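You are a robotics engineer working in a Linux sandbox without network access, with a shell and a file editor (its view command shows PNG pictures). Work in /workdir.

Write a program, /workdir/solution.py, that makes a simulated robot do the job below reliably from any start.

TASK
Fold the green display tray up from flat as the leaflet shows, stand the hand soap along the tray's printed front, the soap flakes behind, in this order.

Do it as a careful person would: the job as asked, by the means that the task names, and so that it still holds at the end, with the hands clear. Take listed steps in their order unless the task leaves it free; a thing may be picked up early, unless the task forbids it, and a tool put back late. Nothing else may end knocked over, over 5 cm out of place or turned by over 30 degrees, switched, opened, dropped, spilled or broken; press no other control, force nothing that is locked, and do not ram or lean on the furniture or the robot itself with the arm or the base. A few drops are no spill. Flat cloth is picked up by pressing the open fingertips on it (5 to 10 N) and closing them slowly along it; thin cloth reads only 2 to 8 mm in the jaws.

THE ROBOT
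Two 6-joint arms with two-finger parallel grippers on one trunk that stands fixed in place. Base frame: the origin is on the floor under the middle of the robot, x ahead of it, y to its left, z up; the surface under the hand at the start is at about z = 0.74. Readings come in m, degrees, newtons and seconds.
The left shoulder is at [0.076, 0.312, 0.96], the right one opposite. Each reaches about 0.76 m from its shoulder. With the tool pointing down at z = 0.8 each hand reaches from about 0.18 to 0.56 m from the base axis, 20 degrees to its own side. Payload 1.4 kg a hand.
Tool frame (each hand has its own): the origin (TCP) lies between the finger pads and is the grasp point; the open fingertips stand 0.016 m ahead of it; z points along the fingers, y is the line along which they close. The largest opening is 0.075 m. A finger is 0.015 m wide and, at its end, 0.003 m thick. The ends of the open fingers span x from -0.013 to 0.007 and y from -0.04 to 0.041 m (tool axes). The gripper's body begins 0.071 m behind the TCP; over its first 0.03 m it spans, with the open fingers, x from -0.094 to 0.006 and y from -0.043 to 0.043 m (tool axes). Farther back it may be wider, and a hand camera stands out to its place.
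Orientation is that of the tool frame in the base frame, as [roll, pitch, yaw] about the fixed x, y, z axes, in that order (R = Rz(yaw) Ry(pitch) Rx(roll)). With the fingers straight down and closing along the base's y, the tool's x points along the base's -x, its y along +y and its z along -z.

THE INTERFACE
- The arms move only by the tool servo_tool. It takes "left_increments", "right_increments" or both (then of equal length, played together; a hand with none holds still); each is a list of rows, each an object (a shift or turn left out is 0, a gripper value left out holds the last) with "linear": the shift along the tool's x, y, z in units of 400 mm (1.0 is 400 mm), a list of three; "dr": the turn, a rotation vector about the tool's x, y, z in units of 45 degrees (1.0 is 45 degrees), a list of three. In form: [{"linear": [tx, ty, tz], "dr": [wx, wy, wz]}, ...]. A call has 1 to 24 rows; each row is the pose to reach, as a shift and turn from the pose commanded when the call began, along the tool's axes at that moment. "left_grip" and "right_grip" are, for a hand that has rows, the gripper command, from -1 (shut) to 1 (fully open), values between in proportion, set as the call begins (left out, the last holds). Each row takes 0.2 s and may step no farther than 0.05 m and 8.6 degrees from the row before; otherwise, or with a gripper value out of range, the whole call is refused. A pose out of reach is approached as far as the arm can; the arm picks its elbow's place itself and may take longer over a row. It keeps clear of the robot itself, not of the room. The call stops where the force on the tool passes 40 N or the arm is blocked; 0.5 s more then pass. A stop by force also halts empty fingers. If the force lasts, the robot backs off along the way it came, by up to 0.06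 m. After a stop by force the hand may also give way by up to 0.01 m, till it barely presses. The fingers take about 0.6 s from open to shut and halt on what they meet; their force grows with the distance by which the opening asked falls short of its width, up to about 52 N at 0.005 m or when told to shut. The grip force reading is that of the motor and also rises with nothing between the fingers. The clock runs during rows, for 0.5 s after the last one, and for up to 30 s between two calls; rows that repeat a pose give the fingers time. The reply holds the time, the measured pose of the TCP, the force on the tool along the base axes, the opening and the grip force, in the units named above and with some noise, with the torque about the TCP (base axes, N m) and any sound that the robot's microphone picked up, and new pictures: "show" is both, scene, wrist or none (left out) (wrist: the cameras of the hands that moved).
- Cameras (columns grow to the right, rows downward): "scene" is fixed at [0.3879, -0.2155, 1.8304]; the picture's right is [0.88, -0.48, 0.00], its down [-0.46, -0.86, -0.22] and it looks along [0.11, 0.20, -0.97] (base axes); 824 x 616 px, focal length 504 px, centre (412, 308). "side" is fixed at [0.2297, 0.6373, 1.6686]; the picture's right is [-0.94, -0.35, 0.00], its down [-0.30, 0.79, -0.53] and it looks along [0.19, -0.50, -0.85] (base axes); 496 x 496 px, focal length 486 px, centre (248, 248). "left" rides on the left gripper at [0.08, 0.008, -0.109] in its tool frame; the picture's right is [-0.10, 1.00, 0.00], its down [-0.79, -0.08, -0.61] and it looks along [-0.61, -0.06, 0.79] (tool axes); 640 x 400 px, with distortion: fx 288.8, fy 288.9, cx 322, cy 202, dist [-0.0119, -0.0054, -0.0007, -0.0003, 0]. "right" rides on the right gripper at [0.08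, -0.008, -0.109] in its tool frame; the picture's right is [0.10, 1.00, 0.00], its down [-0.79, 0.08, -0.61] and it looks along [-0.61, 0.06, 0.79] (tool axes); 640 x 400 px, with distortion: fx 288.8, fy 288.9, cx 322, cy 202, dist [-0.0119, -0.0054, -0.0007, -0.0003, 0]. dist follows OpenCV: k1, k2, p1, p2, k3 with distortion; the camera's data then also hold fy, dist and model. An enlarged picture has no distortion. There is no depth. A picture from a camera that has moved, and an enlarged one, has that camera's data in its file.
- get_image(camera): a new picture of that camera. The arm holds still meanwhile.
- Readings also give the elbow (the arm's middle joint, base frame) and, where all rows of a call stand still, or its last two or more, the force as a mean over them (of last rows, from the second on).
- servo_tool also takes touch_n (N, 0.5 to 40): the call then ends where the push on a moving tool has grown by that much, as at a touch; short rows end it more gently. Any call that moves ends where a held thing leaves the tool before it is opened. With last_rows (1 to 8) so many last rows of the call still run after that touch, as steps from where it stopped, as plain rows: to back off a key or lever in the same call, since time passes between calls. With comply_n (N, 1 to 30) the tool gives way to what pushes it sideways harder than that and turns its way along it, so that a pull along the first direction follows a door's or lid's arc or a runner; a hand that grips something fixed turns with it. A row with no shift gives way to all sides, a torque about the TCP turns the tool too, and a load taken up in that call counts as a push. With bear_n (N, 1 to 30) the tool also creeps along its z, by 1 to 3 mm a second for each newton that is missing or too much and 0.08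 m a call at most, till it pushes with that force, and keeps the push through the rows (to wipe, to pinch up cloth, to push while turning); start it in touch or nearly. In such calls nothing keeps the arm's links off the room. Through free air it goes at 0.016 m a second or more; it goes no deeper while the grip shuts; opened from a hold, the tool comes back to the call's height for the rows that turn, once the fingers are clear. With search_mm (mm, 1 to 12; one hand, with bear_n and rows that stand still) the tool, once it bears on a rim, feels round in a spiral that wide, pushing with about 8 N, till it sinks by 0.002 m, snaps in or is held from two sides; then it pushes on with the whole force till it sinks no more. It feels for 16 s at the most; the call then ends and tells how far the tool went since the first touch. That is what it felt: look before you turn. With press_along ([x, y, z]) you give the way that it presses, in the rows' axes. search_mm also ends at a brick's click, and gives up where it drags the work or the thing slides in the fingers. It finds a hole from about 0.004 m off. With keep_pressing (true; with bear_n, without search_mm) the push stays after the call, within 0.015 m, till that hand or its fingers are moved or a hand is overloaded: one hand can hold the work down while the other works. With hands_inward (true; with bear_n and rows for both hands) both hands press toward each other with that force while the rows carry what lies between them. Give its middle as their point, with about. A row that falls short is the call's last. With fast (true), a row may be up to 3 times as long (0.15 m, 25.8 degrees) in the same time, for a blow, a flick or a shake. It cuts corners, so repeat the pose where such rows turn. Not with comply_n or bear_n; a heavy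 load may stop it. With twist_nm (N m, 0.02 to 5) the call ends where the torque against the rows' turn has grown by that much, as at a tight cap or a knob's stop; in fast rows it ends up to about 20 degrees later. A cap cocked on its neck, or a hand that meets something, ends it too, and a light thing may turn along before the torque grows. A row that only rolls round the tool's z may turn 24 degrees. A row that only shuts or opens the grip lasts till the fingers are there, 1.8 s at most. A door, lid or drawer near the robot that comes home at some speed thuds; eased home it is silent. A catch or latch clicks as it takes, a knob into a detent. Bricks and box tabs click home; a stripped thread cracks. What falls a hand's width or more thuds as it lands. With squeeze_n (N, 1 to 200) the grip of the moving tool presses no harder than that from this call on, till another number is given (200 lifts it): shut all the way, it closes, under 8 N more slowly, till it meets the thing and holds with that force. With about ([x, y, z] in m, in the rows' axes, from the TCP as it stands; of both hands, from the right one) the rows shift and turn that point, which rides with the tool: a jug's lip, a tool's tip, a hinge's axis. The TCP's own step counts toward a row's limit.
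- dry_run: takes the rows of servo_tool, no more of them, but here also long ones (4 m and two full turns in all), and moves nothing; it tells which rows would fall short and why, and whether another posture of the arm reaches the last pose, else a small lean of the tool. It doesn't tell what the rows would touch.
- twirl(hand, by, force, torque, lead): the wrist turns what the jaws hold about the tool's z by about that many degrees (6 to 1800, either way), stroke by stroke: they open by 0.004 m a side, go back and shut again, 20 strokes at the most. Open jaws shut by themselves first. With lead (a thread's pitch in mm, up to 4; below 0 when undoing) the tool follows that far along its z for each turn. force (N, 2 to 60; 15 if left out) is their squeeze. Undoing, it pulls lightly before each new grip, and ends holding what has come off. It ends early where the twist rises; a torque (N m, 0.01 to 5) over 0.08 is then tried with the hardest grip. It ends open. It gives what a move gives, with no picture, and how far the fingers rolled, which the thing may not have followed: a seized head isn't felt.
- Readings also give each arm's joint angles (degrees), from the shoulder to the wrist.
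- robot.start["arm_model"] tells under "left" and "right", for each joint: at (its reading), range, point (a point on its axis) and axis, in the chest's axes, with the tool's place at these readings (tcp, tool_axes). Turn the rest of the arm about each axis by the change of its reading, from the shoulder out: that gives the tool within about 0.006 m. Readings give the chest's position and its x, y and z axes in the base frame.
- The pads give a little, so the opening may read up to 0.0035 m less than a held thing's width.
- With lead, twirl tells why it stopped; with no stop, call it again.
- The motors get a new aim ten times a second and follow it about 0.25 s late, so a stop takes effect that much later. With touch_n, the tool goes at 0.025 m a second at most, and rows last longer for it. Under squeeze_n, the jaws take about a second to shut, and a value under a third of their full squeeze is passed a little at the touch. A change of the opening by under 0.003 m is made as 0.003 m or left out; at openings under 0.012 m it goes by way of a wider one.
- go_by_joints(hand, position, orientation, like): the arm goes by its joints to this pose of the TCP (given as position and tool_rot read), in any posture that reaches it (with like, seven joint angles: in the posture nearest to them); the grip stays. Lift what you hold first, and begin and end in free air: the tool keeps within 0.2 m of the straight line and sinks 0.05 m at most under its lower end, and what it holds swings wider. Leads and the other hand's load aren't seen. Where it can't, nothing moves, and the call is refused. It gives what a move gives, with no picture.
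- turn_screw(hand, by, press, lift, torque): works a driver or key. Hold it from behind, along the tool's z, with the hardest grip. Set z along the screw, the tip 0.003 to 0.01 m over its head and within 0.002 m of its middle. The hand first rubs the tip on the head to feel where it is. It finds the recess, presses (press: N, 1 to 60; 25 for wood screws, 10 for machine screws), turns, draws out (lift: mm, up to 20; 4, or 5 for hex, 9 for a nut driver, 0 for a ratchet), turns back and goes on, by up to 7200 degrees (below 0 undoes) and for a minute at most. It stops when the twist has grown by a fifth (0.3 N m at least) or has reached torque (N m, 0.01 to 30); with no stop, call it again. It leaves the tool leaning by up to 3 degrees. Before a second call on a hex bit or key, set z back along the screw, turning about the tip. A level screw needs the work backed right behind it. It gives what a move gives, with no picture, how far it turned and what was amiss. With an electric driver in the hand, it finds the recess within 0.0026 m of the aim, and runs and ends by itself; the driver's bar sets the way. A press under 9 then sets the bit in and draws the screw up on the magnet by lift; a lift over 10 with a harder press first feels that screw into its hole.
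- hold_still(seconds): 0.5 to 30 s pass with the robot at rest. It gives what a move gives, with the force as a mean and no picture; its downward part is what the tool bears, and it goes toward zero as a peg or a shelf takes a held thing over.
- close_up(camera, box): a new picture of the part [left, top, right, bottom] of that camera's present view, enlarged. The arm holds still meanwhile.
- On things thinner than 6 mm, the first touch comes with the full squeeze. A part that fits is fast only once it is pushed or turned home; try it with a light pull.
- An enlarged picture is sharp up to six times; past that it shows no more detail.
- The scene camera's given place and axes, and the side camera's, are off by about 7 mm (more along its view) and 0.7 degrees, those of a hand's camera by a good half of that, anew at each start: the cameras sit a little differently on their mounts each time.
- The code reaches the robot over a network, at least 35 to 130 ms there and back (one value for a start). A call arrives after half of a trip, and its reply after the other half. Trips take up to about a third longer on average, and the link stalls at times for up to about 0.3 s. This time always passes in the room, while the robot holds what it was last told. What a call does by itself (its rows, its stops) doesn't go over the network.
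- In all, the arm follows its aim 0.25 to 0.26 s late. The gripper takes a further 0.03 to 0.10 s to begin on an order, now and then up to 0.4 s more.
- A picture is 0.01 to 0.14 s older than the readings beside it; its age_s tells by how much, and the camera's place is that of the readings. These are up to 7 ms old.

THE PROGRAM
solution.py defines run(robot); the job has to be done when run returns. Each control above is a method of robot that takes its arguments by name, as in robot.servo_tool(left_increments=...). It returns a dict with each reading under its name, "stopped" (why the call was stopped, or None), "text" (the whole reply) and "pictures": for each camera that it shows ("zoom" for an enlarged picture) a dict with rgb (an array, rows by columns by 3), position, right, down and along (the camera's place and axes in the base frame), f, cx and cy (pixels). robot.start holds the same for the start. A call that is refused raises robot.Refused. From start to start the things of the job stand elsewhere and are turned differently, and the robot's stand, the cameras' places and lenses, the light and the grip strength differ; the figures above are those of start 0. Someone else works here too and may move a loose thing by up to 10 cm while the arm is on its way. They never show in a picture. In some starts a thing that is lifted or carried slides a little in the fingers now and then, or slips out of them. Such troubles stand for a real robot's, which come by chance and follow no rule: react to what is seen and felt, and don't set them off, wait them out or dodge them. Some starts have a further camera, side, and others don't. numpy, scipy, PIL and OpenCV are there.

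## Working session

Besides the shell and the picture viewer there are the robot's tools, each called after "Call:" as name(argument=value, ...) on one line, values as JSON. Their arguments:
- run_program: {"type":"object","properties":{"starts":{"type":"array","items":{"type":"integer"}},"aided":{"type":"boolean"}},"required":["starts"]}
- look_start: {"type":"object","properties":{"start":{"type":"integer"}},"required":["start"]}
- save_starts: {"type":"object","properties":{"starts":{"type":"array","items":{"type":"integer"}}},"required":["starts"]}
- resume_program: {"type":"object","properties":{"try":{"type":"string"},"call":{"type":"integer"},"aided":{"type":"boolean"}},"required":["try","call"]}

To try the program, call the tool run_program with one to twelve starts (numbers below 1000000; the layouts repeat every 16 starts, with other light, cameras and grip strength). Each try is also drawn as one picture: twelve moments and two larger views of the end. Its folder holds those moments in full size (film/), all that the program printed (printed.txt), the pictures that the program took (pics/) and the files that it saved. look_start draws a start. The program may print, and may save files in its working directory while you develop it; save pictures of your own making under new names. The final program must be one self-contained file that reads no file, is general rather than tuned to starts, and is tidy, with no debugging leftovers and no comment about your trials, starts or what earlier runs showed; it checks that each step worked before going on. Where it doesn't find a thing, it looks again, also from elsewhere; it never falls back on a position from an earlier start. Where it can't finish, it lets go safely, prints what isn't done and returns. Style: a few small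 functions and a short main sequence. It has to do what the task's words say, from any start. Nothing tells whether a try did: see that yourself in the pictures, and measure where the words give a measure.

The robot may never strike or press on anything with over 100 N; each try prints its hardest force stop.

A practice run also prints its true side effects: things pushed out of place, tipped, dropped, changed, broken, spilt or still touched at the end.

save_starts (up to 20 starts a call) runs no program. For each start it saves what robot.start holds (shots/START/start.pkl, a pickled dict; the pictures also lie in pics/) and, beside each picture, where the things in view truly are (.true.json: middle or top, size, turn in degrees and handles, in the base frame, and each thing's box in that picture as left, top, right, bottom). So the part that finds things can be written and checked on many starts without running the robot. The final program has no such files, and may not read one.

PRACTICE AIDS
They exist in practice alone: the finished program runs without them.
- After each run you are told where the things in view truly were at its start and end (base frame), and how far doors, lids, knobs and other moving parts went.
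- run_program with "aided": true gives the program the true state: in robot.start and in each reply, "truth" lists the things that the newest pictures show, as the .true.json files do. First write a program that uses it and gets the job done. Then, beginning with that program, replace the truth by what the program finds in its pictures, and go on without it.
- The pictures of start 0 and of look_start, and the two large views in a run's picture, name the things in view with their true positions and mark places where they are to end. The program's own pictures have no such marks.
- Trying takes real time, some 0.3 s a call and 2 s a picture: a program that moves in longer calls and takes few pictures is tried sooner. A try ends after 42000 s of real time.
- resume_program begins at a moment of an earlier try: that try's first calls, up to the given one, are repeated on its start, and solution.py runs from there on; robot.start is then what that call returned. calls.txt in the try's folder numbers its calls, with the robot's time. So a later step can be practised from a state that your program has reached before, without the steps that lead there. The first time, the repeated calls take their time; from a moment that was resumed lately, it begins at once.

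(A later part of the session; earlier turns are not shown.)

```bash
cd /workdir && cat src/a_geom.py src/b_blank.py src/e_tray.py src/g_boxes.py
```

```text
"""Fold the display tray from its flat blank and stand the soap and the soap flakes in it."""
import contextlib
import copy
import itertools

import cv2
import numpy as np
from scipy.spatial.transform import Rotation

X, Y, Z = np.eye(3)
TABLE = 0.74
SIGNS = (1, -1)


class Trouble(Exception):
    """A step that cannot be carried out."""


# ---------------------------------------------------------------- geometry

def sind(deg):
    return np.sin(np.radians(deg))


def cosd(deg):
    return np.cos(np.radians(deg))


def wrap(deg, period=360):
    return (deg + period / 2) % period - period / 2


def unit(v):
    return np.asarray(v, float) / np.linalg.norm(v)


def rot(axis, deg):
    return cv2.Rodrigues(np.asarray(axis, float) * np.radians(deg))[0]


def rotvec(R):
    return Rotation.from_matrix(R).as_rotvec()


def pose(R=np.eye(3), p=(0, 0, 0)):
    T = np.eye(4)
    T[:3, :3], T[:3, 3] = R, p
    return T


def on_table(x, y, yaw):
    return pose(rot(Z, yaw), (x, y, TABLE))


def yaw_of(T):
    return np.degrees(np.arctan2(T[1, 0], T[0, 0]))


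def inv(T):
    return pose(T[:3, :3].T, -T[:3, :3].T @ T[:3, 3])


def apply(T, points):
    return np.asarray(points, float) @ T[:3, :3].T + T[:3, 3]


def raised(T, dz):
    return pose(T[:3, :3], T[:3, 3] + dz * Z)


def nudged(T, x):
    """A pose shifted by x[:3] and turned in place by x[3:] degrees."""
    return pose(rot(x[3:], 1) @ T[:3, :3], T[:3, 3] + x[:3])


def blend(A, B, s):
    turn = cv2.Rodrigues(rotvec(A[:3, :3].T @ B[:3, :3]) * s)[0]
    return pose(A[:3, :3] @ turn, A[:3, 3] + (B[:3, 3] - A[:3, 3]) * s)


def apart(A, B):
    """Distance in metres and in degrees between two poses."""
    return np.array([np.linalg.norm(A[:3, 3] - B[:3, 3]),
                     np.degrees(np.linalg.norm(rotvec(A[:3, :3].T @ B[:3, :3])))])


def cuboid(*spans):
    return np.array(list(itertools.product(*spans)), float)


def gaps(points, thing):
    """How far these points lie outside the box round a thing."""
    corners, points = apply(inv(thing.T), thing.corners()), apply(inv(thing.T), points)
    return np.linalg.norm(points - np.clip(points, corners.min(0), corners.max(0)), axis=-1)


def clearance(parts, things):
    """The least gap between some convex parts and some things."""
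    points = np.vstack([(part[:, None] + part).reshape(-1, 3) / 2 for part in parts])
    return min(gaps(points, thing).min() for thing in things)


# ---------------------------------------------------------------- the blank
# Tray frame: origin on the table under the floor's middle, x across the tray, y along it.
# A flap is named by its kind and by the signs of the sides that it lies on.

CARD = 0.003
HALF_WIDTH, HALF_LENGTH, WALL = 0.0615, 0.1084, 0.052
EAR_HINGE, TOP_HINGE, INNER_HINGE, FLAP_END = 0.105, 0.1613, 0.1681, 0.2184


def rectangle(x0, x1, y0, y1):
    return np.array([(x0, y0), (x1, y0), (x1, y1), (x0, y1)], float)


def blank_panels():
    """Each panel's parent, hinge point, hinge axis and outline, as they lie flat."""
    panels = {'floor': (None, None, None, rectangle(-HALF_WIDTH, HALF_WIDTH, -HALF_LENGTH, HALF_LENGTH))}
    ear = np.array([(112, 105), (109.7, 136), (96.3, 161.5), (67, 161.5), (64, 158), (64, 105)]) / 1000
    inner = np.array([(-0.0587, INNER_HINGE), (0.0587, INNER_HINGE), (0.0558, FLAP_END), (-0.0558, FLAP_END)])
    for s in SIGNS:
        panels['wall', s] = ('floor', s * HALF_WIDTH * X, -s * Y,
                             rectangle(HALF_WIDTH, HALF_WIDTH + WALL, -0.1054, 0.1054) * (s, 1))
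    for e in SIGNS:
        for s in SIGNS:
            panels['ear', s, e] = (('wall', s), e * EAR_HINGE * Y, e * X, ear * (s, e))
        panels['outer', e] = ('floor', e * HALF_LENGTH * Y, e * X,
                              rectangle(-0.0628, 0.0628, HALF_LENGTH, TOP_HINGE) * (1, e))
        panels['top', e] = (('outer', e), e * TOP_HINGE * Y, e * X,
                            rectangle(-0.0587, 0.0587, TOP_HINGE, INNER_HINGE) * (1, e))
        panels['inner', e] = (('top', e), e * INNER_HINGE * Y, e * X, inner * (1, e))
    return panels


PANELS = blank_panels()
FLAPS = list(PANELS)[1:]
SLOTS = [rectangle(0.0195, 0.045, 0.0992, 0.1037) * (s, e) for s in SIGNS for e in SIGNS]


def panel_poses(angles):
    """Where each panel's middle plane stands in the tray frame, given the angles of the flaps."""
    poses = {'floor': pose(p=CARD / 2 * Z)}
    for name, angle in zip(FLAPS, angles):
        parent, point, axis, _ = PANELS[name]
        R = rot(axis, angle)
        poses[name] = poses[parent] @ pose(R, point - R @ point)
    return np.array(list(poses.values()))


def inside(outline, points):
    """Which of the plane points lie in a convex outline."""
    along = np.roll(outline, -1, 0) - outline
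    d = points[:, None] - outline
    cross = along[:, 0] * d[..., 1] - along[:, 1] * d[..., 0]
    return (cross >= 0).all(1) | (cross <= 0).all(1)


def rim(outline, outward=1):
    """Rows of x, y and the outward direction, every 4 mm along an outline."""
    rows = []
    for a, b in zip(outline, np.roll(outline, -1, 0)):
        n = max(1, round(np.linalg.norm(b - a) / 0.004))
        out = unit([b[1] - a[1], a[0] - b[0]])
        out *= outward * np.sign(out @ (a - outline.mean(0)))
        rows += [np.r_[a + (b - a) * (k + 0.5) / n, out] for k in range(n)]
    return rows


OUTLINES = [panel[3] for panel in PANELS.values()]
CORNERS = np.array([np.pad(np.pad(outline, ((0, 6 - len(outline)), (0, 0)), 'edge'), ((0, 0), (0, 1)))
                    for outline in OUTLINES])
RIMS = [(k, row) for k, outline in enumerate(OUTLINES) for row in rim(outline)]
RIMS += [(0, row) for slot in SLOTS for row in rim(slot, -1)]
RIM_PANEL, RIM = map(np.array, zip(*RIMS))


# ---------------------------------------------------------------- the things

class Tray:
    """Where the tray was seen (x, y, yaw), its hinge angles, and the angles that the last work should have left."""

    kind = 'tray'

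    def __init__(self, place):
        self.place, self.angles = np.array(place, float), np.zeros(len(FLAPS))
        self.hoped, self.front, self.pressed = {}, None, set()

    @property
    def T(self):
        return on_table(*self.place)

    def __getitem__(self, flap):
        return self.angles[FLAPS.index(flap)]

    def faces(self):
        return np.array([apply(P, corners) for P, corners in zip(self.T @ panel_poses(self.angles), CORNERS)])

    def corners(self):
        return self.faces().reshape(-1, 3)

    def outline(self, picture):
        """The rim points of the green faces that show against something else, and their pixel normals."""
        poses = inv(picture.T) @ self.T @ panel_poses(self.angles)
        facing = -np.sign((poses[:, :3, 2] * poses[:, :3, 3]).sum(1)) * CARD / 2
        flat = np.c_[RIM[:, :2], facing[RIM_PANEL], np.ones(len(RIM))]

        def seen(shift):
            return np.einsum('nij,nj->ni', poses[RIM_PANEL, :3], flat + np.c_[shift, np.zeros((len(RIM), 2))])

        def green(pixels):
            rays, hit = picture.rays(pixels), np.zeros(len(pixels), bool)
            for k, (P, corners) in enumerate(zip(poses, CORNERS)):
                eye, local = inv(P)[:3, 3], rays @ P[:3, :3]
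                depth = (facing[k] - eye[2]) / (local[:, 2] + 1e-12)
                at = eye[:2] + depth[:, None] * local[:, :2]
                holes = [inside(slot, at) for slot in SLOTS] if k == 0 else [False]
                hit |= inside(corners[:, :2], at) & (depth > 0) & ~np.any(holes, 0)
            return hit

        out = 1e-4 * RIM[:, 2:]
        pixels = picture.project(seen(0 * out))
        normals = (picture.project(seen(out[:, ::-1] * (1, -1))) - pixels)[:, ::-1] * (1, -1)
        normals /= np.linalg.norm(normals, axis=1, keepdims=True) + 1e-12
        normals *= np.sign(((picture.project(seen(out)) - pixels) * normals).sum(1))[:, None]
        keep = ((seen(0 * out)[:, 2] > 0.03) & ~green(pixels + normals) & ~green(pixels + 3 * normals)
                & green(pixels - 3 * normals))
        return lambda: np.einsum('nij,nj->ni', (self.T @ panel_poses(self.angles))[RIM_PANEL[keep], :3],
                                 flat[keep]), normals[keep]


SIZES = {'soap': np.array([0.062, 0.052, 0.080]), 'flakes': np.array([0.094, 0.056, 0.125])}
COUNTS = {'soap': 3, 'flakes': 2}


class Box:
    """A box's kind and the pose of its middle, which rides with its holder: a hand, the tray or nothing."""

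    def __init__(self, kind, T):
        self.kind, self.size = kind, SIZES[kind]
        self.holder, self.base, self.shift = None, T, np.zeros(6)

    @property
    def local(self):
        return nudged(self.base, self.shift)

    @property
    def T(self):
        return self.holder.T @ self.local if self.holder else self.local

    def give_to(self, holder, T=None):
        T = self.T if T is None else T
        self.holder, self.base, self.shift = holder, inv(holder.T) @ T if holder else T, np.zeros(6)

    def corners(self):
        return apply(self.T, cuboid(*[(-0.5, 0.5)] * 3) * self.size)

    def faces(self):
        return self.corners()[[(0, 1, 3, 2), (4, 5, 7, 6), (0, 1, 5, 4), (2, 3, 7, 6), (0, 2, 6, 4), (1, 3, 7, 5)],]

    def outline(self, picture):
        hull = cv2.convexHull(picture.pixels(self.corners()).astype(np.float32), returnPoints=False).ravel()
        return chain_outline(picture, self.corners, np.c_[hull, np.roll(hull, -1)], 14)


def standing(kind, x, y, yaw):
    return raised(on_table(x, y, yaw), SIZES[kind][2] / 2)


class Fingers:
    """The outline of a hand's fingers, which shows where its camera truly sits."""

    kind = 'fingers'
    PROFILE = np.array([(5, 22.8, -46), (5, 15.5, -28.7), (5, 8.3, -11.4), (5, 5.9, 2.1), (5, 3.5, 15.7),
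                        (5, 0.6, 15.7), (-7.5, 0.9, 16), (-21.1, 0.9, 0), (-33.8, 0.9, -20)]) / 1000

    def __init__(self, arm):
        self.arm = arm

    def outline(self, picture):
        corners = np.vstack([(self.PROFILE + picture.width / 2 * Y) * (1, s, 1) for s in SIGNS])
        n = len(self.PROFILE)
        path = [(k + 1, k) for k in range(n - 1)] + [(n + k, n + k + 1) for k in range(n - 1)]

        def placed():
            return apply(picture.T @ inv(self.arm.eye), corners)

        finger = np.median(sample(picture.light, picture.pixels(placed()[[1, n + 1]] * 0.6 + placed()[[8, n + 8]] * 0.4)))
        picture.levels[self.kind], picture.masks[self.kind] = -picture.light, picture.light < 1.4 * finger + 0.08
        return chain_outline(picture, placed, path, 6)


# ---------------------------------------------------------------- moving boxes

SQUEEZE, GRIP_DEPTH = 18, 0.023
WEIGHTS = {'soap': 1.2, 'flakes': 2.2}
TRUNK = 0.15    # no part of a hand may come nearer to the robot than this x


def astride(hinge, way, x, z, lean=0.0, finger=0.0, pitch=0.0):
    """The tool closing across a hinge (x outward), leaning inward and pitched toward its camera.

    The point between the fingertips that is `finger` outward of their middle comes to lie at x and z.
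    """
    R = rot(Y, -lean) @ rot(X, -way * pitch) @ np.c_[way * Y, way * X, -Z]
    return hinge @ pose(R, (x, 0, z) - R @ (0, way * finger, TIP))


def can_reach(arm, poses, things=(), width=OPEN):
    """Whether the arm reaches all these poses clear of the trunk, of the table and of these things."""
    for T in poses:
        q, miss = arm.posture(T)
        if miss > 0.001:
            return False
        fingers, hand = arm.parts(q, width)[:2], arm.parts(q)[2:5]
        if (np.vstack(hand)[:, [0, 2]] < (TRUNK, TABLE + 0.02)).any():
            return False
        if things and (clearance(fingers, things) < 0.003 or clearance(hand, things) < 0.012):
            return False
    return True


class Grasp:
    """A way to take a box from above. One that leans across the jaws tilts the box as they shut."""

    def __init__(self, box, turn, pitch, lean):
        self.box, self.turn, self.pitch, self.lean = box, turn, pitch, lean
        self.width = box.size[1] if turn % 180 else box.size[0]
        self.cost = abs(pitch) + 6 * abs(lean) + 25 * (self.width > box.size[1])
        self.hold = astride(pose(rot(Z, turn)), 1, 0, box.size[2] / 2 - GRIP_DEPTH, 0, 0, pitch)

    def at(self, back=0.0):
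        x, z = self.lean / 8000 - back * sind(self.lean), back * cosd(self.lean) - abs(self.lean) / 10000
        frame = self.box.T @ pose(rot(Z, self.turn))
        return astride(frame, 1, x, self.box.size[2] / 2 - GRIP_DEPTH + z, self.lean, 0, self.pitch)


def grasps(world, box):
    """The arms and grasps that can take a box where it stands, the nearer arm and the most upright grasps first."""
    choices = itertools.product((90, -90, 0, 180), (0, 15, 30, 45, 55, -15, -30), (0, 8, -8, 20, -20, 27, -27, 33, -33))
    choices = sorted((Grasp(box, *choice) for choice in choices), key=lambda grasp: grasp.cost)
    for side in sorted(SIGNS, key=lambda side: -side * box.T[1, 3]):
        arm = world.arms[side]
        for grasp in choices:
            if grasp.width < OPEN - 0.01 and can_reach(arm, [grasp.at(), grasp.at(0.05)], world.things_but(box)):
                yield arm, grasp


def rise_needed(parts, things):
    """By how much some parts have to be lifted to be well clear of the table and of these things."""
    for rise in np.arange(-0.15, 0.2, 0.005):
        if np.vstack(parts)[:, 2].min() + rise > TABLE + 0.02 and clearance([p + rise * Z for p in parts], things) > 0.02:
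            break
    return rise


def hover(world, box, goal):
    """A box's pose above a goal, clear of what stands round it."""
    corners = apply(goal @ inv(box.T), box.corners())
    return raised(goal, rise_needed([corners], world.things_but(box)))


def can_put(world, arm, grasp, goal):
    poses = [T @ grasp.hold for T in (goal, hover(world, grasp.box, goal))]
    return can_reach(arm, poses, world.things_but(grasp.box), grasp.width + 0.014)


def take(world, arm, grasp):
    box = grasp.box
    arm.other.travel(ASIDE)
    arm.go(grasp.at(0.055), grip=OPEN)
    peek(world, [arm], box)
    arm.settle(grasp.at(0.035))
    arm.glide(grasp.at(), pace=(0.008, 6))
    if np.linalg.norm(arm.lag) > 0.008:
        raise Trouble('the fingers did not get round a box')
    arm.glide(hold=5, grip=0, squeeze_n=SQUEEZE)
    note('  grip', grasp.turn, grasp.pitch, grasp.lean, arm.width)
    if abs(arm.width - grasp.width) > 0.005:
        raise Trouble('a box was not gripped squarely')
    box.give_to(arm, arm.T @ inv(grasp.hold))
    arm.load = WEIGHTS[box.kind]


def carry(world, arm, box, goal):
    """Take the held box to above a goal, no higher than the things on the way ask for."""
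    things, T = world.things_but(box), hover(world, box, goal) @ inv(box.local)
    start, end = arm.aim + arm.offset, arm.posture(T, lever=0.05)[0]
    way, heights = [start + (end - start) * s for s in np.linspace(0, 1, 15)], []
    for q in way:
        tool = arm.chain(q)[0]
        parts = arm.parts(q)[:5] + [apply(tool @ inv(arm.T), box.corners())]
        heights.append(tool[2, 3] - TABLE + rise_needed(parts, things))
    heights = [max(heights[max(k - 1, 0):k + 2]) for k in range(len(way))]
    arm.swing(*arm.lifted(start, heights[0])[1:], *[arm.lifted(q, h)[-1] for q, h in zip(way, heights)], end)


def steer(arm, box, goal, **options):
    """Move the held box to a pose."""
    if arm.width < box.size[1] - 0.008:
        raise Trouble('a box slipped from the fingers')
    arm.glide(goal @ inv(box.local), **options)


def release(arm, box, holder):
    box.give_to(holder)
    arm.load, T = 0, arm.target
    arm.glide(hold=2, grip=min(arm.width + 0.016, OPEN), squeeze_n=200)
    arm.swing(*arm.lifted(arm.aim + arm.offset, T[2, 3] - TABLE + 0.055)[1:])


def set_down(world, arm, box, goal):
    """Stand the held box on the table."""
    carry(world, arm, box, goal)
    with contextlib.suppress(Trouble):
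        peek(world, [arm], box)
    steer(arm, box, raised(goal, -0.002), pace=(0.005, 4))
    release(arm, box, None)
    box.give_to(None, goal)


def free_spots(world, arm, box, free=None):
    """Poses on the open table for a box, with its long side toward the arm, the handiest first.

    With `free`, each cell's distance from the work, they lie near the box; without it, near the tray.
    """
    near = box.T[:3, 3]
    if free is None:
        free, near = gaps(GRID, world.tray) - 0.05, (0.45, 0.25 * arm.side, TABLE)
    radius = np.linalg.norm(box.size[:2]) / 2
    outward = GRID[..., :2] - arm.points[0, :2]
    reach = np.linalg.norm(outward, axis=-1)
    space = np.min([gaps(GRID, other) for other in world.things_but(box)], 0)
    spare = np.minimum.reduce([world.room - 0.012, free, space - 0.03]) - radius
    cost = (np.linalg.norm(GRID - near, axis=-1) / 3 + 3 * np.maximum(np.abs(reach - 0.37) - 0.08, 0)
            - 2 * np.minimum(spare, 0.02) + 10 * (spare < 0))
    for _ in range(6):
        k = np.unravel_index(cost.argmin(), cost.shape)
        if spare[k] >= 0:
            yield standing(box.kind, *GRID[k][:2], np.degrees(np.arctan2(*outward[k][::-1])))
        cost[np.linalg.norm(GRID - GRID[k], axis=-1) < 0.04] += 1


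def move_aside(world, box, free=None):
    """Stand a box where it is out of the way and easy to take again; tells whether there was a way to."""
    for arm, grasp in itertools.islice(grasps(world, box), 12):
        for spot, turn in itertools.product(free_spots(world, arm, box, free), (0, 180)):
            if can_put(world, arm, grasp, spot @ pose(rot(Z, turn))):
                note('  aside', box.kind, box.T[:2, 3], spot[:2, 3])
                take(world, arm, grasp)
                set_down(world, arm, box, spot @ pose(rot(Z, turn)))
                return True
    return False


# ---------------------------------------------------------------- filling the tray

# Each berth, in millimetres toward the front and along the tray: where the box passes its neighbours' tops,
# where it passes the walls' tops, and where it is pushed to.
SHELF = {'soap': [((26, -61), (26, -61), (36, -71)), ((26, 4), (26, -2), (36, -8)), ((26, 67), (26, 59), (36, 65))],
         'flakes': [((-32, 45), (-24, 45), (-28, 55)), ((-32, -53), (-24, -45), (-28, -50))]}


def berth(tray, kind, k, stage=-1):
    """Where a box belongs: the soap along the front, the flakes behind."""
    x, y = np.array(SHELF[kind][k][stage]) / 1000
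    return tray.T @ pose(rot(Z, 90), (x * tray.front, y, CARD + SIZES[kind][2] / 2))


def in_berth(world, kind, k):
    """The box that stands in a berth, if there is one."""
    goal = berth(world.tray, kind, k)
    for box in world.boxes:
        if box.kind == kind and apart(box.T, goal)[0] < 0.015 and abs(wrap(yaw_of(box.T) - yaw_of(goal), 180)) < 10:
            return box


def stand_in_tray(world, kind, k):
    """Put the nearest free box of a kind into a berth; one that cannot go there in one move is brought nearer."""
    tray, placed = world.tray, [in_berth(world, kind, j) for j in range(COUNTS[kind])]
    boxes = [box for box in world.boxes if box.kind == kind and box not in placed]
    for box in sorted(boxes, key=lambda box: apart(box.T, tray.T)[0]):
        for (arm, grasp), turn in itertools.product(itertools.islice(grasps(world, box), 12), (0, 180)):
            if abs(grasp.lean) < 10 and can_put(world, arm, grasp, berth(tray, kind, k, 1) @ pose(rot(Z, turn))):
                take(world, arm, grasp)
                return lower_in(world, arm, box, lambda stage: berth(tray, kind, k, stage) @ pose(rot(Z, turn)))
        if move_aside(world, box):
            return
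    raise Trouble(f'no more {kind} can be found and taken')


def lower_in(world, arm, box, goal):
    """While the other hand watches, lower the held box well clear of its neighbours and the walls; then push it up to them."""
    def lower(stage, height):
        steer(arm, box, raised(goal(stage), height), pace=(0.006, 4))
        note('  lag', (arm.lag * 1000).round(1))
        if arm.lag[2] > 0.008:
            raise Trouble('a box caught on the way into the tray')
        arm.settle(within=0.002)

    carry(world, arm, box, goal(0))
    aim_camera(arm.other, raised(world.tray.T, 0.06)[:3, 3] - 0.04 * arm.side * Y, 95, 52, 0.45)
    peek(world, [arm, arm.other], world.tray, box)
    steer(arm, box, hover(world, box, goal(0)))
    lower(0, WALL + 0.009)
    lower(1, WALL + 0.007)
    peek(world, [arm, arm.other], world.tray, box)
    lower(1, WALL + 0.005)
    lower(1, 0.005)
    steer(arm, box, raised(goal(2), 0.003), pace=(0.003, 4))
    steer(arm, box, raised(goal(2), -0.003), pace=(0.003, 4))
    release(arm, box, world.tray)
    box.give_to(world.tray, blend(goal(2), goal(1), 0.2))
```

```bash
cd /workdir && cat src/f_look.py dev/dbg.py
```

```text
# ---------------------------------------------------------------- looking

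CELL = 0.005
GRID = np.stack(np.broadcast_arrays(np.arange(0.1, 0.85, CELL)[:, None], np.arange(-0.7, 0.7, CELL), TABLE), -1)
WOBBLE = np.repeat([0.15, 0.7], 3)   # degrees by which the joints' offsets change from posture to posture


class World:
    """The two arms, by their sides, and all that has been seen of the things on the table."""

    def __init__(self, robot):
        self.robot, self.arms = robot, {side: Arm(robot, side) for side in SIGNS}
        for side, arm in self.arms.items():
            arm.other = self.arms[-side]
        self.tray, self.boxes = Tray((0.42, 0, 0)), []
        self.scene_nudge, self.room, self.edge, self.looks = np.zeros(6), None, None, 0

    def things_but(self, box):
        return [self.tray] + [other for other in self.boxes if other is not box]

    def arms_in_turn(self):
        """The arms in the order in which they can leave the work: first the one that reaches across."""
        return sorted(self.arms.values(), key=lambda arm: arm.side * arm.T[1, 3])


def cells(points):
    """Rows and columns of the grid under these points."""
    index = np.round((points - GRID[0, 0])[..., :2] / CELL).astype(int)
    return tuple(np.clip(index, 0, np.array(GRID.shape[:2]) - 1).T)


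def smooth(image, radius):
    disc = cv2.getStructuringElement(cv2.MORPH_ELLIPSE, (2 * round(radius / CELL) + 1,) * 2).astype(np.float32)
    return cv2.filter2D(image.astype(np.float32), -1, disc / disc.sum())


def depth_in(mask):
    """How far each cell lies inside a region of the grid."""
    return cv2.distanceTransform(np.pad(mask.astype(np.uint8), 1), cv2.DIST_L2, 5)[1:-1, 1:-1] * CELL


def aim_camera(arm, point, facing, tilt, distance):
    """Put the hand's camera at a distance from a point, toward an azimuth on the arm's side and tilted from above."""
    toward = rot(Z, facing * arm.side) @ X
    R = rot(np.cross(Z, toward), tilt - 18) @ np.c_[toward, np.cross(toward, Z), -Z]
    eye = point + distance * (sind(tilt) * toward + cosd(tilt) * Z)
    T = pose(R, eye - R @ arm.eye[:3, 3])
    T[:3, 3] = np.clip(T[:3, 3], (0.25, -0.6, TABLE + CLEAR), (0.52, 0.6, 2))
    arm.go(T, grip=OPEN, squeeze_n=200)


def snap(arm):
    return arm.picture().without(arm.parts()[:3] + arm.other.parts())


def scene_picture(world):
    picture = Picture(world.robot.get_image(camera='scene')['pictures']['scene'])
    picture.nudge = world.scene_nudge
    return picture.without(world.arms[1].parts() + world.arms[-1].parts())


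def standing_parts(world):
    return [face for face in world.tray.faces() if face[:, 2].max() > TABLE + 0.02]


def edge_on_parts(tray, picture):
    """The standing panels that show a near camera little but their cut edges."""
    parts = []
    for P, face in zip(tray.T @ panel_poses(tray.angles), tray.faces()):
        if face[:, 2].max() > TABLE + 0.02 and abs(apply(inv(P), picture.T[:3, 3])[2]) < 0.03:
            parts.append(np.r_[face + 0.005 * P[:3, 2], face - 0.005 * P[:3, 2]])
    return parts


def sighting(world, picture, thing):
    """A thing and a picture in which whatever may cover its outline counts as hidden."""
    def nearer(part):
        return np.linalg.norm(part.mean(0) - picture.T[:3, 3]) < np.linalg.norm((thing.T - picture.T)[:3, 3])

    parts = [box.corners() for box in world.boxes if box is not thing
             and (thing.kind in ('tray', box.kind) or nearer(box.corners()))]
    if thing.kind != 'tray':
        parts += filter(nearer, standing_parts(world))
    return picture.without(parts), thing


def overview(world):
    """Pictures of the whole table, from the fixed camera and from the hands, each time from other places."""
    world.looks += 1
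    for arm in world.arms_in_turn():
        arm.offset[:] = arm.usual_offset
        arm.travel(ASIDE, 0.21, grip=OPEN, squeeze_n=200)
    pictures = [scene_picture(world)]
    for arm in world.arms.values():
        for x, y, facing, tilt in ((0.38, 0.55, 105, 12), (0.45, 0.42, 170, 25), (0.45, 0.25, 110, 25)):
            aim_camera(arm, np.array([x, y * arm.side, TABLE]), facing + 15 * (world.looks % 3 - 1), tilt, 0.43)
            pictures.append(snap(arm))
    return pictures


# the tray

def search_tray(world, pictures):
    """Look for the tray all over the middle of the table."""
    tray, guesses = world.tray, []
    for y, turn in itertools.product((0, 0.15, -0.15), (0, 60, -60)):
        guess = copy.deepcopy(tray)
        guess.place[:] = 0.42, y, tray.place[2] + turn
        guesses.append((search(guess, pictures, Unknowns((guess.place, (0.05, 0.05, 25)))), guess.place))
    place = max(guesses, key=lambda guess: guess[0])[1]
    tray.place[:] = *place[:2], tray.place[2] + wrap(place[2] - tray.place[2], 180)


def calibrate(world, scene):
    """Find from several views of the blank and of the fingers what the cameras' and joints' readings are off by."""
    tray, views = world.tray, []
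    for arm in world.arms.values():
        own = []
        for y, *view in ((0.05, 60, 35, 0.38), (0.08, 100, 22, 0.33), (0.03, 140, 40, 0.4), (0, 100, 45, 0.42)):
            aim_camera(arm, tray.T[:3, 3] + y * arm.side * Y, *view)
            own.append(arm.picture())
        arm.mount_error[:], arm.offset[:] = 0, 0
        fit([(picture, Fingers(arm)) for picture in own], Unknowns((arm.mount_error, np.repeat([0.004, 0.4], 3))),
            (30, 20, 10, 5, 3))
        own = [picture.without(apply(picture.T @ inv(arm.eye), part) for part in hand_parts(OPEN)[:3]) for picture in own]
        unknowns = Unknowns((arm.offset, (1, 0.5, 0.6, 2, 2, 2)))
        search(tray, own, unknowns)
        fit([sighting(world, picture, tray) for picture in own], unknowns, (20, 10, 5))
        views += own
    unknowns = Unknowns((tray.place, (0.02, 0.02, 2)), (scene.nudge, np.repeat([0.007, 0.7], 3)),
                        *[(arm.offset, (1, 0.5, 0.5, 2, 2, 2)) for arm in world.arms.values()],
                        *[(picture.nudge, np.repeat([0.001, 0.2], 3)) for picture in views])
    share = fit([sighting(world, picture, tray) for picture in views + [scene]], unknowns, (8, 4, 3))
    note('calibrated', round(share, 2), *[arm.offset.round(1) for arm in world.arms.values()])
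    if share < 0.75:
        unknowns.set(0 * unknowns.x)
        raise Trouble('the views of the blank do not agree')
    for arm in world.arms.values():
        arm.usual_offset = arm.offset.copy()
    return views


def track_tray(world, pictures):
    """Find how the last work has left the tray; tells whether it is seen well."""
    tray, guesses = world.tray, []
    change = np.array([tray.hoped.get(flap, angle) for flap, angle in zip(FLAPS, tray.angles)]) - tray.angles
    doubt = np.array([6 + abs(turn) / 5 if flap in tray.hoped else 0 for flap, turn in zip(FLAPS, change)])
    pictures = [sighting(world, picture, tray)[0] for picture in pictures]
    for share in (1, 0.5, 0) if tray.hoped else (1,):
        guess = copy.deepcopy(tray)
        guess.angles += change * share
        search(guess, pictures, Unknowns((guess.place, (0.02, 0.02, 6)), (guess.angles, doubt)))
        unknowns = Unknowns((guess.place, (0.005, 0.005, 2)), (guess.angles, 2 + doubt / 2),
                            *[(picture.nudge, np.repeat([0.001, 0.2], 3)) for picture in pictures])
        guesses.append((fit([(picture, guess) for picture in pictures], unknowns, (8, 5, 3)) + 0.02 * share, guess))
        for picture in pictures:
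            picture.nudge[:] = 0
    score, guess = max(guesses, key=lambda guess: guess[0])
    note('  tracked', np.round([g[0] for g in guesses], 2)) if score < 0.9 else 0
    if score > 0.7:
        tray.place, tray.angles, tray.hoped = guess.place, guess.angles, {}
    return score > 0.7


def printed_share(tray, side, picture):
    """How much of a wall's outer face is not green, or NaN where the picture does not show that face."""
    wall = tray.T @ panel_poses(tray.angles)[1 + FLAPS.index(('wall', side))]
    if -unit(apply(inv(wall), picture.T[:3, 3]) - side * HALF_WIDTH * X)[2] < 0.2:
        return np.nan
    points = cuboid(side * (HALF_WIDTH + np.arange(0.009, 0.044, 0.001)), np.arange(-0.09, 0.09, 0.001), [-CARD / 2])
    green = picture.shows('tray', apply(wall, points))
    return 1 - np.nanmean(green) if np.isfinite(green).mean() > 0.7 else np.nan


def find_front(world):
    """Look at both long walls from outside: the printed one is the front."""
    world.looks += 1
    printed = {side: [] for side in SIGNS}
    for arm, side in itertools.product(world.arms.values(), SIGNS):
        outward = wrap(world.tray.place[2] + 90 - 90 * side) * arm.side
        if 0 < outward < 180:
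            aim_camera(arm, world.tray.T[:3, 3], np.clip(outward, 75, 140) + 8 * (world.looks % 3 - 1), 50, 0.36)
            printed[side].append(printed_share(world.tray, side, peek(world, [arm], world.tray)))
    shares = {side: np.nanmax(printed[side] + [0]) for side in SIGNS}
    front = max(shares, key=shares.get)
    note('  print', {k: np.round(v, 3) for k, v in printed.items()})
    if shares[front] > 0.02 + 2 * shares[-front]:
        world.tray.front = front


# the boxes and the table

def seen_share(kind, points, pictures):
    shown = np.array([picture.shows(kind, at) for picture in pictures for at in points])
    return np.nansum(shown, 0), np.isfinite(shown).sum(0)


def find_boxes(world, pictures):
    """Add the boxes that are missing: where their colour shows from all sides and their outline fits."""
    for kind, count in COUNTS.items():
        known = [box.corners() for box in world.boxes] + standing_parts(world)
        shown, seen = seen_share(kind, [GRID + SIZES[kind][2] * h * Z for h in (0.15, 0.6, 1)],
                                 [picture.without(known) for picture in pictures])
        likely, found = smooth(shown, 0.02) / (smooth(seen, 0.02) + 0.5), []
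        while sum(box.kind == kind for box in world.boxes) < count and likely.max() > 0.6:
            spot = GRID.reshape(-1, 3)[likely.argmax()]
            likely[np.linalg.norm(GRID - spot, axis=-1) < SIZES[kind][1] - 0.004] = 0
            found.append(Box(kind, standing(kind, *spot[:2], 0)))
            world.boxes.append(found[-1])
        for box in found:
            fit_box(world, box, pictures)
        for box in found:
            if fit_box(world, box, pictures) < 0.75 and fit_box(world, box, close_views(world, box), True) < 0.7:
                world.boxes.remove(box)


def close_views(world, box):
    arm, pictures = world.arms[1 if box.T[1, 3] > 0 else -1], []
    arm.other.travel(ASIDE)
    for facing in (175, 105):
        aim_camera(arm, box.T[:3, 3], facing, 25, 0.38)
        pictures.append(snap(arm))
    return pictures


def fit_box(world, box, pictures, widely=False):
    """Try a box in all turns near where it seems to be; tells what share of its outline fits at best."""
    sightings, (x, y), guesses = [sighting(world, picture, box) for picture in pictures], box.T[:2, 3], []
    for turn in range(0, 180, 30):
        box.give_to(None, standing(box.kind, x, y, turn))
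        if widely:
            search(box, [picture for picture, _ in sightings], Unknowns((box.shift, sliding(0.02, 15))))
        guesses.append((fit(sightings, Unknowns((box.shift, sliding(0.008, 15))), (10, 6, 4)), box.T))
    share, T = max(guesses, key=lambda guess: guess[0])
    note('  box', box.kind, T[:2, 3], '%.2f' % share, widely)
    box.give_to(None, T)
    return share


def sliding(distance, degrees):
    return distance, distance, 0, 0, 0, degrees


def still_there(world, box, pictures):
    core = apply(box.T, cuboid(*[np.linspace(-0.3, 0.3, 4)] * 3) * box.size)
    shown, seen = seen_share(box.kind, [core], [sighting(world, picture, box)[0] for picture in pictures])
    note('  there', box.kind, box.T[:2, 3], shown.sum(), seen.sum()) if shown.sum() < 0.8 * seen.sum() else 0
    return shown.sum() >= 0.6 * seen.sum() - 5


def map_table(world, pictures):
    """Find how far each spot is from the table's edges and from the leaflet, and where its near edge runs."""
    pictures = [picture.without(box.corners() for box in world.boxes) for picture in pictures]
    (plain, seen), (green, _) = (seen_share(kind, [GRID], pictures) for kind in ('table', 'tray'))
    for box in world.boxes:
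        under = gaps(GRID, box) < 0.01
        plain[under] = seen[under] = 1
    plain = smooth(plain + green, 0.015) > 0.75 * smooth(seen, 0.015)
    outlines = cv2.findContours(plain.astype(np.uint8), cv2.RETR_EXTERNAL, cv2.CHAIN_APPROX_NONE)[0]
    table = cv2.fillPoly(np.zeros(plain.shape, np.uint8), [max(outlines, key=cv2.contourArea)], 1)
    world.room = depth_in(table)
    world.edge = GRID[np.argmax(table[:, np.abs(GRID[0, :, 1]) < 0.4].mean(1) > 0.7), 0, 0]


# keeping up

def explore(world):
    """Find the blank, the boxes and the table, and learn the robot's own errors."""
    pictures = overview(world)
    search_tray(world, pictures)
    fit([(pictures[0], world.tray)], Unknowns((world.tray.place, (0.01, 0.01, 3))), (10, 6, 3))
    pictures += calibrate(world, pictures[0])
    world.boxes = []
    find_boxes(world, pictures)
    map_table(world, pictures)


def survey(world):
    """With both hands clear, look the tray and the boxes over; what is not where it was is looked for everywhere."""
    for _ in range(3):
        for arm in world.arms_in_turn():
            arm.offset[:] = arm.usual_offset
            aim_camera(arm, world.tray.T[:3, 3] + 0.07 * arm.side * Y, 100, 42, 0.42)
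        pictures = [snap(arm) for arm in world.arms.values()]
        if track_tray(world, pictures):
            break
        search_tray(world, overview(world))
        world.tray.hoped = dict(zip(FLAPS, world.tray.angles)) | world.tray.hoped
    else:
        raise Trouble('the tray cannot be made out')
    pictures.append(scene_picture(world))
    world.boxes = [box for box in world.boxes if still_there(world, box, pictures)]
    for _ in range(3):
        if len(world.boxes) < sum(COUNTS.values()):
            find_boxes(world, pictures + overview(world))


def peek(world, arms, *things):
    """Check from near by that things are where they were, and take up the small errors that show."""
    pictures, pairs = [], []
    for arm in arms:
        arm.offset[:] = arm.usual_offset
        picture = snap(arm)
        pictures.append(picture.without(edge_on_parts(world.tray, picture)))
        pairs.append((arm.offset, WOBBLE))
    for thing in things:
        if thing is world.tray:
            pairs += [(thing.place, (0.003, 0.003, 1)), (thing.angles, 2)]
        else:
            pairs += [(thing.shift, (0.004, 0.002, 0.004, 2, 6, 2) if thing.holder in arms else sliding(0.008, 8))]
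    unknowns = Unknowns(*pairs)
    share = fit([sighting(world, picture, thing) for picture in pictures for thing in things], unknowns, (32, 16, 8, 5))
    if share < 0.6:
        unknowns.set(0 * unknowns.x)
        world.boxes = [box for box in world.boxes if box not in things or box.holder in arms]
        raise Trouble(f'the {things[0].kind} is not where it was')
    return pictures[0]


np.set_printoptions(precision=4, suppress=True, linewidth=200)
import pickle,os,time
HANDS=('left','right'); SIDE={'left':1,'right':-1}
import builtins
LOG=[True]
def print(*a,**k):
    if RECORD:
        with open('log.txt','a') as f: builtins.print(*a,file=f)
    if not RECORD or str(a[0]).startswith(('Not done','The tray is')): builtins.print(*a,**k)
def note(*a): print(*a)
def ints(v): return ','.join('%d'%round(x) for x in v)
def tr(r):
    t=r['truth']; return t['things'] if isinstance(t,dict) else t
def true_place(t):
    x=[x for x in t if x['name']=='green display tray'][0]
    return [*x['centre'][:2],(x['yaw']+180)%180-90]
def true_boxes(t):
    return [Box(k,pose(rot(Z,x['yaw']),x['centre'])) for x in t if x['name'].endswith('box') for k in ['soap' if 'hand' in x['name'] else 'flakes']]
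def box_error(b,B):
    t=min([c for c in B if c.kind==b.kind] or [b],key=lambda c:apart(c.T,b.T)[0])
    return np.r_[(b.T-t.T)[:3,3]*1000,wrap(yaw_of(b.T)-yaw_of(t.T),180)].round(1)
def record(n,name,k,r):
    if not RECORD: return
    if isinstance(r,dict):
        r=dict(r); P=r['pictures']={c:dict(p) for c,p in r.get('pictures',{}).items()}
        for c,p in P.items(): cv2.imwrite('c%03d.png'%n,np.asarray(p.pop('rgb'),np.uint8)[...,::-1])
    with open('replies.pkl','ab') as f: pickle.dump((n,name,k,r),f)
RECORD=True
class Counted:
    def __init__(s,robot,n=0): s.__dict__.update(r=robot,n=n,start=robot.start,Refused=robot.Refused,truth={},last=None)
    def __getattr__(s,name):
        f=getattr(s.r,name)
        def call(**k):
            s.n+=1
            try: r=f(**k)
            except s.Refused as e: record(s.n,name,k,str(e)); raise
            record(s.n,name,k,r)
            if r.get('truth'):
                s.last=tr(r)
                for x in s.last:
                    if not x['name'].endswith('box'): s.truth[x['name']]=x
            return r
        return call
def flapname(n,front):
    w=n.split()[3:]; s={'front':front,'back':-front}; e={'left':-front,'right':front}
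    if w[0] in s: return ('wall',s[w[0]])
    if w[-1]=='ear': return ('ear',s[w[1]],e[w[0]])
    return ({'outer':'outer','wall':'top','inner':'inner'}[w[1]],e[w[0]])
def short(f): return f[0][0].upper()+''.join('+' if k>0 else '-' for k in f[1:])
def true_tray(world):
    t=world.robot.truth; x=t.get('green display tray')
    if not x: return None
    y=x['yaw']+90; ref=world.tray.place[2]; T=Tray([*x['centre'][:2],ref+wrap(y-ref,180)]); T.front=-1 if abs(wrap(y-ref))<90 else 1
    for x in t.values():
        if 'now' in x: T.angles[FLAPS.index(flapname(x['name'],T.front))]=x['now']
    return T
def state(world):
    t,T=world.tray,true_tray(world); s='%.3f,%.3f,%.0f'%tuple(t.place)
    if T: s+=' err %.0f,%.0f,%.1f'%tuple((t.place-T.place)*(1000,1000,1))
    for f in FLAPS:
        if abs(t[f])>=3 or T and abs(T[f])>=3: s+=' %s%.0f'%(short(f),t[f])+('/%.0f'%T[f] if T else '')
    return s
def save(world,tag):
    if not RECORD: return
    st=dict(n=world.robot.n,world={k:v for k,v in world.__dict__.items() if k!='robot'})
    robots=[a.__dict__.pop('robot') for a in world.arms.values()]; rep=[a.__dict__.pop('reply',None) for a in world.arms.values()]
    pickle.dump(st,open(tag+'.pkl','wb'))
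    for a,r,q in zip(world.arms.values(),robots,rep): a.robot,a.reply=r,q
class Un(pickle.Unpickler):
    def find_class(s,m,n): return globals()[n] if n in('Arm','Tray','Box') else super().find_class(m,n)
def restore(robot,path):
    st=Un(open('/workdir/runs/'+path+'.pkl','rb')).load(); w=World.__new__(World); w.__dict__.update(st['world']); w.robot=Counted(robot,st['n'])
    for a in w.arms.values(): a.robot=w.robot
    return w
import sys,types
_m=sys.modules['solmod']=types.ModuleType('solmod')
for _c in (Arm,Tray,Box): _c.__module__='solmod'; setattr(_m,_c.__name__,_c)
_survey,_peek,_fit,_run,_explore,_steer=survey,peek,fit,run,explore,steer
T0=time.time()
def survey(world):
    save(world,'pre%d'%world.robot.n); n=world.robot.n
    _survey(world); B=true_boxes(world.robot.last or [])
    print('[%d] %ds'%(n,time.time()-T0),state(world),*[b.kind[0]+str(box_error(b,B)) for b in world.boxes if B and b.holder])
def explore(world):
    _explore(world); print('edge %.3f'%world.edge,*[b.kind[0]+str(b.T[:2,3].round(2)) for b in world.boxes]); world.robot.n
def fit(*a):
    global SHARE
    SHARE=_fit(*a); return SHARE
def peek(world,arms,*things):
    arm=arms[0]
    n=world.robot.n+1; p0=world.tray.place.copy(); b0=[t.shift.copy() for t in things if t.kind!='tray']
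    try: return _peek(world,arms,*things)
    finally:
        d=(apply(arm.T,TIP*Z)-apply(arm.chain(arm.reading+arm.usual_offset)[0],TIP*Z))*1000
        print('  pk',n,arm.name[0],'%.2f'%SHARE,'tip',ints(d),*(['T',ints((world.tray.place-p0)*(1000,1000,1))] if world.tray in things else []),*[t.kind[0]+' '+ints((t.shift-b)*np.repeat([1000,1],3)) for t,b in zip([t for t in things if t.kind!='tray'],b0)])
RESUME=None
def run(robot):
    if RESUME: return work(restore(robot,RESUME))
    RECORD and pickle.dump(robot.start,open('start.pkl','wb')); _run(Counted(robot))
```

```bash
cd /workdir && cat src/c_vision.py; cat dev/lg.sh dev/sub.py dev/mock2.py
```

```text
# ---------------------------------------------------------------- pictures

class Picture:
    """A picture with its lens, its camera's pose and masks of the colours that matter."""

    def __init__(self, data):
        U, _, Vt = np.linalg.svd(np.c_[data['right'], data['down'], data['along']])
        given = pose(U @ Vt, data['position'])
        self.stand, self.nudge = lambda: given, np.zeros(6)
        self.f = np.array([data['f'], data.get('fy', data['f'])])
        self.centre = np.array([data['cx'], data['cy']]) - 0.5
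        self.dist = np.array(data.get('dist', np.zeros(5)), float)
        rgb = np.asarray(data['rgb'], np.float32)
        few = rgb[::4, ::4].reshape(-1, 3)
        grey = few[(np.ptp(few, axis=1) < 0.22 * few.max(1)) & (few.max(1) > 60)]
        neutral = np.median(grey, 0) if len(grey) > 100 else np.full(3, 128, np.float32)
        r, g, b = cv2.split(cv2.GaussianBlur(rgb / neutral, (0, 0), 0.7))
        self.light = (r + g + b) / 3
        green = (2 * g - r - b) / (r + g + b + 0.25)
        warm = (r - b) / (r + g + b + 0.25) + 0.025 * (self.light - 1)
        rough = cv2.morphologyEx(self.light, cv2.MORPH_GRADIENT, np.ones((3, 3))) > 0.1 * self.light
        self.levels = {'tray': 2 * g - r - b, 'soap': warm - 2 * np.maximum(green - 0.02, 0),
                       'flakes': -warm - np.maximum(green - 0.02, 0)}
        self.masks = {'tray': g - np.maximum(r, b) > 0.11 * (g + 0.06),
                      'soap': (warm > 0.025) & (green < 0.04) & (self.light > 0.3),
                      'flakes': (warm < np.where(self.light > 0.55, -0.028, -0.09)) & (green < 0.06),
                      'table': (np.hypot(warm, green) < 0.04) & (self.light > 0.5) & ~rough}
        self.blocked = np.zeros(g.shape, np.float32)

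    @property
    def T(self):
        return nudged(self.stand(), self.nudge)

    def project(self, points):
        """Pixels of points given in the camera's frame."""
        xy = points[..., :2] / np.maximum(points[..., 2:], 0.005)
        x, y = np.clip(xy[..., 0], -2, 2), np.clip(xy[..., 1], -2, 2)
        r2 = np.minimum(x * x + y * y, 2.5)
        k1, k2, p1, p2, k3 = self.dist
        tangential = np.stack([2 * p1 * x * y + p2 * (r2 + 2 * x * x), p1 * (r2 + 2 * y * y) + 2 * p2 * x * y], -1)
        return (xy * (1 + r2 * (k1 + r2 * (k2 + r2 * k3)))[..., None] + tangential) * self.f + self.centre

    def pixels(self, points):
        """Pixels of points given in the base frame."""
        return self.project(apply(inv(self.T), points))

    def rays(self, pixels):
        """Directions in the camera's frame that the pixels look along."""
        rays = np.c_[(pixels - self.centre) / self.f, np.ones(len(pixels))]
        for _ in range(3):
            rays[:, :2] -= (self.project(rays) - pixels) / self.f
        return rays

    def without(self, parts):
        """A copy in which whatever lies behind these convex parts counts as hidden."""
        picture = copy.copy(self)
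        picture.blocked = self.blocked.copy()
        for part in parts:
            part = apply(inv(self.T), part)
            if (part[:, 2] > 0.01).sum() > 2:
                hull = cv2.convexHull(self.project(part[part[:, 2] > 0.01]).astype(np.int32))
                cv2.fillConvexPoly(picture.blocked, hull, 1)
        return picture

    def shows(self, kind, points):
        """How much of a colour shows at these points: 0 to 1, or NaN where they are hidden."""
        pixels = self.pixels(points)
        shown = sample(self.masks[kind], pixels)
        return np.where(sample(self.blocked, pixels, 1.0) > 0.01, np.nan, shown)


def sample(image, pixels, border=0.0):
    grid = pixels.astype(np.float32).reshape(len(pixels), -1, 2)
    values = cv2.remap(image.astype(np.float32), grid[..., 0], grid[..., 1], cv2.INTER_LINEAR, borderValue=border)
    return values.reshape(pixels.shape[:-1])


def find_steps(picture, kind, pixels, normals, reach):
    """How far along each normal a colour ends (NaN where it doesn't), and which of the pixels are in view."""
    offsets = np.arange(-reach - 3, reach + 3.1, 0.5)
    lines = pixels[:, None] + normals[:, None] * offsets[:, None]
    level, mask = sample(picture.levels[kind], lines), sample(picture.masks[kind], lines)
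    hidden = sample(picture.blocked, lines, 1.0) > 0.01
    drop = level[:, 3:-9] + level[:, 4:-8] - level[:, 8:-4] - level[:, 9:-3]
    valid = (mask[:, :-12] > 0.9) & (np.minimum(mask[:, 10:-2], mask[:, 12:]) < 0.1)
    valid &= ~(hidden[:, :-12] | hidden[:, 6:-6] | hidden[:, 12:])
    in_view, offsets = ~hidden[:, np.abs(offsets + 1) < 4].any(1), offsets[6:-6]
    score = np.where(valid, drop, 0) * (1 - 0.5 * np.abs(offsets) / reach)
    near = np.clip(score.argmax(1), 2, len(offsets) - 3)[:, None] + np.arange(-2, 3)
    weight = np.maximum(np.take_along_axis(drop, near, 1), 1e-6) ** 2
    found = (weight * offsets[near]).sum(1) / weight.sum(1)
    return np.where((score.max(1) > 0) & in_view, found, np.nan), in_view


def match(picture, thing, reach):
    """A function that gives by how many pixels a thing's outline misses the edges found near it now."""
    points, normals = thing.outline(picture)
    if not len(normals):
        return lambda: np.zeros(0), 0
    pixels = picture.pixels(points())
    found, in_view = find_steps(picture, thing.kind, pixels, normals, reach)
    seen = pixels + normals * found[:, None]
    return lambda: ((picture.pixels(points()) - seen) * normals).sum(1)[np.isfinite(found)], in_view.sum()


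class Unknowns:
    """Arrays that a fit may change in place, each with the spread by which it may be off (0 where it is known)."""

    def __init__(self, *pairs):
        self.slots = [(array, k, spread) for array, spreads in pairs
                      for k, spread in enumerate(np.broadcast_to(spreads, len(array))) if spread]
        self.start = [array[k] for array, k, _ in self.slots]
        self.x = np.zeros(len(self.slots))

    def set(self, x):
        """Put each one x spreads from where it started."""
        for (array, k, spread), start, value in zip(self.slots, self.start, x):
            array[k] = start + spread * value


def fit(sightings, unknowns, reaches):
    """Fit the outlines of (picture, thing) pairs to the edges seen; tells what share of them then matches."""
    x = unknowns.x

    def errors(x):
        unknowns.set(x)
        return np.concatenate([error() for error, _ in matches])

    for reach in reaches:
        matches = [match(picture, thing, reach) for picture, thing in sightings]
        for _ in range(3):
            r = errors(x)
            J = np.stack([errors(x + d) - r for d in np.eye(len(x)) * 1e-3], 1) * 1e3
            scale = max(0.8, reach / 3)
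            w = 1 / (1 + (r / scale) ** 2) ** 2 / (1.5 + scale / 4) ** 2
            x -= np.linalg.solve(J.T @ (J * w[:, None]) + np.eye(len(x)), J.T @ (w * r) + x)
        unknowns.set(x)
    return (np.abs(errors(x)) < reaches[-1] / 2).sum() / max(sum(expected for _, expected in matches), 30)


def search(thing, pictures, unknowns):
    """Change the unknowns, in ever finer steps, so that a thing's faces cover its colour best."""
    votes = [cv2.resize((2 * picture.masks[thing.kind] - 1.0) * (1 - picture.blocked), None, fx=0.25, fy=0.25,
                        interpolation=cv2.INTER_AREA) for picture in pictures]

    def cover(x):
        unknowns.set(x)
        faces, total = thing.faces(), -2 * x @ x
        for picture, vote in zip(pictures, votes):
            canvas = np.zeros(vote.shape, np.uint8)
            for face in picture.pixels(faces):
                cv2.fillConvexPoly(canvas, (face * 4 - 6).astype(np.int32), 1, shift=4)
            total += vote[canvas > 0].sum()
        return total

    x = unknowns.x
    best = cover(x)
    for step in (1, 0.5, 0.25, 0.12, 0.06):
        while True:
            before = best
            for d in np.r_[np.eye(len(x)), -np.eye(len(x))] * step:
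                score = cover(x + d)
                if score > best:
                    best, x[:] = score, x + d
            if best == before:
                break
    return cover(x)


def chain_outline(picture, corners, path, count):
    """Points and pixel normals along edges (pairs of indices into corners()) that run clockwise in the picture."""
    first, second = np.repeat(path, count, 0).T
    share = np.tile((np.arange(count) + 0.5) / count, len(path))[:, None]
    along = picture.pixels(corners()[second]) - picture.pixels(corners()[first])
    normals = along[:, ::-1] * (1, -1) / (np.linalg.norm(along, axis=1, keepdims=True) + 1e-9)

    def points():
        at = corners()
        return at[first] * (1 - share) + at[second] * share
    return points, normals
#!/bin/bash
# lg.sh RUN : anomalies only
awk '/^\[/{n=$1} /^==/{s=$0} /Trouble|SHORT|tracked|there|lock|calibr/ || (/^STOP/ && !/left the tool/) || (/^  pk/ && $4<0.8) {print n, substr($0,1,130)} /^==/{c[$0]++} END{for(k in c) if(c[k]>1) printf "%s x%d; ", substr(k,4),c[k]; print ""}' /workdir/runs/$1/log.txt
def sub(p,*pairs):
    p='/workdir/'+p; s=open(p).read()
    for a,b in pairs:
        assert a in s,(p,a); s=s.replace(a,b)
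    open(p,'w').write(s)
exec(open('/workdir/dev/lay.py').read().split("if __name__")[0])
EDGES={0:(.33,.68,-.66),1:(.135,.72,-.67),2:(.17,.64,-.7),3:(.23,.6,-.78),4:(.24,.63,-.75),5:(.32,.73,-.63),6:(.21,.72,-.68),7:(.19,.63,-.75),8:(.23,.75,-.65),9:(.2,.75,-.62),10:(.18,.75,-.62),11:(.25,.75,-.65),12:(.18,.6,-.78),13:(.29,.64,-.7),14:(.22,.65,-.72),15:(.28,.65,-.72)}
LOG=[]; W=None; CUR=['']
def play(self,steps,hold=1,grip=None,**o):
    if grip is not None: self.width=max(grip,0.002) if not (o.get('squeeze_n')==SQUEEZE) else GW[0]
    if o.get('squeeze_n')==25: self.width=0.008
    for q,p in steps:
        self.command(q,p); self.reading=self.aim
        P=self.parts(); loose=[b for b in W.boxes if b.holder is not self and not(b is GW[1])]
        if loose:
            c=clearance(P,loose)
            if c<0.012 and 'stand' not in CUR[0] or c<0.002: HITS.setdefault(CUR[0],[]).append(round(c,3))
        x=np.vstack(P[2:5]); x=x[np.abs(x[:,1])<0.47]
        if len(x) and x[:,0].min()<0.14: HITS.setdefault('trunk '+CUR[0],[]).append(round(x[:,0].min(),3))
Arm.play=play; GW=[0,None]
_take=take
def take(world,arm,grasp): GW[:]=grasp.width,grasp.box; LOG.append('%s%s(%d,%d,%d)'%(grasp.box.kind[0],arm.name[0].upper(),grasp.turn,grasp.pitch,grasp.lean)); _take(world,arm,grasp)
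def peek(*a): pass
Arm.lag=property(lambda s:np.zeros(3))
def note(*a):
    if a[0]=='==': CUR[0]=a[1]
    if a[0]=='  aside': LOG.append('%s>%s'%(a[2].round(2),a[3].round(2)))
def survey(world):
    t=world.tray; CUR[0]='survey'
    for f,v in t.hoped.items(): t.angles[FLAPS.index(f)]=v
    t.hoped={}
    for arm in world.arms.values(): aim_camera(arm,t.T[:3,3],100,45,0.42)
    GW[1]=None
def find_front(world): world.tray.front=FRONT
JOB[2]=JOB[2][:2]+(find_front,)
class Rb(Fake):
    Refused=ZeroDivisionError
    def hold_still(s,**k): pass
for n in map(int,sys.argv[1:]):
    t0=time.time(); L=layout(n); W=World(Rb(n)); HITS={}; LOG.clear()
    for a in W.arms.values(): a.reading=a.aim=ASIDE.copy()
    W.tray.place[:]=true_place(L); W.boxes=true_boxes(L); e,l,r=EDGES[n]
    x=[x for x in L if 'tray' in x['name']][0]; FRONT=-1 if abs(wrap(x['yaw']+90))<90 else 1
    W.edge=e; W.room=depth_in((GRID[...,0]>e)&(GRID[...,1]<l)&(GRID[...,1]>r)&~((GRID[...,0]>e+0.42)&(np.abs(GRID[...,1])<0.3)))
    work(W); s=next_step(W)
    print(n,'front',FRONT,'OK' if not s else 'FAIL '+s[0],'%ds'%(time.time()-t0),*LOG,{k:float(min(v)) for k,v in HITS.items()},flush=True)
```

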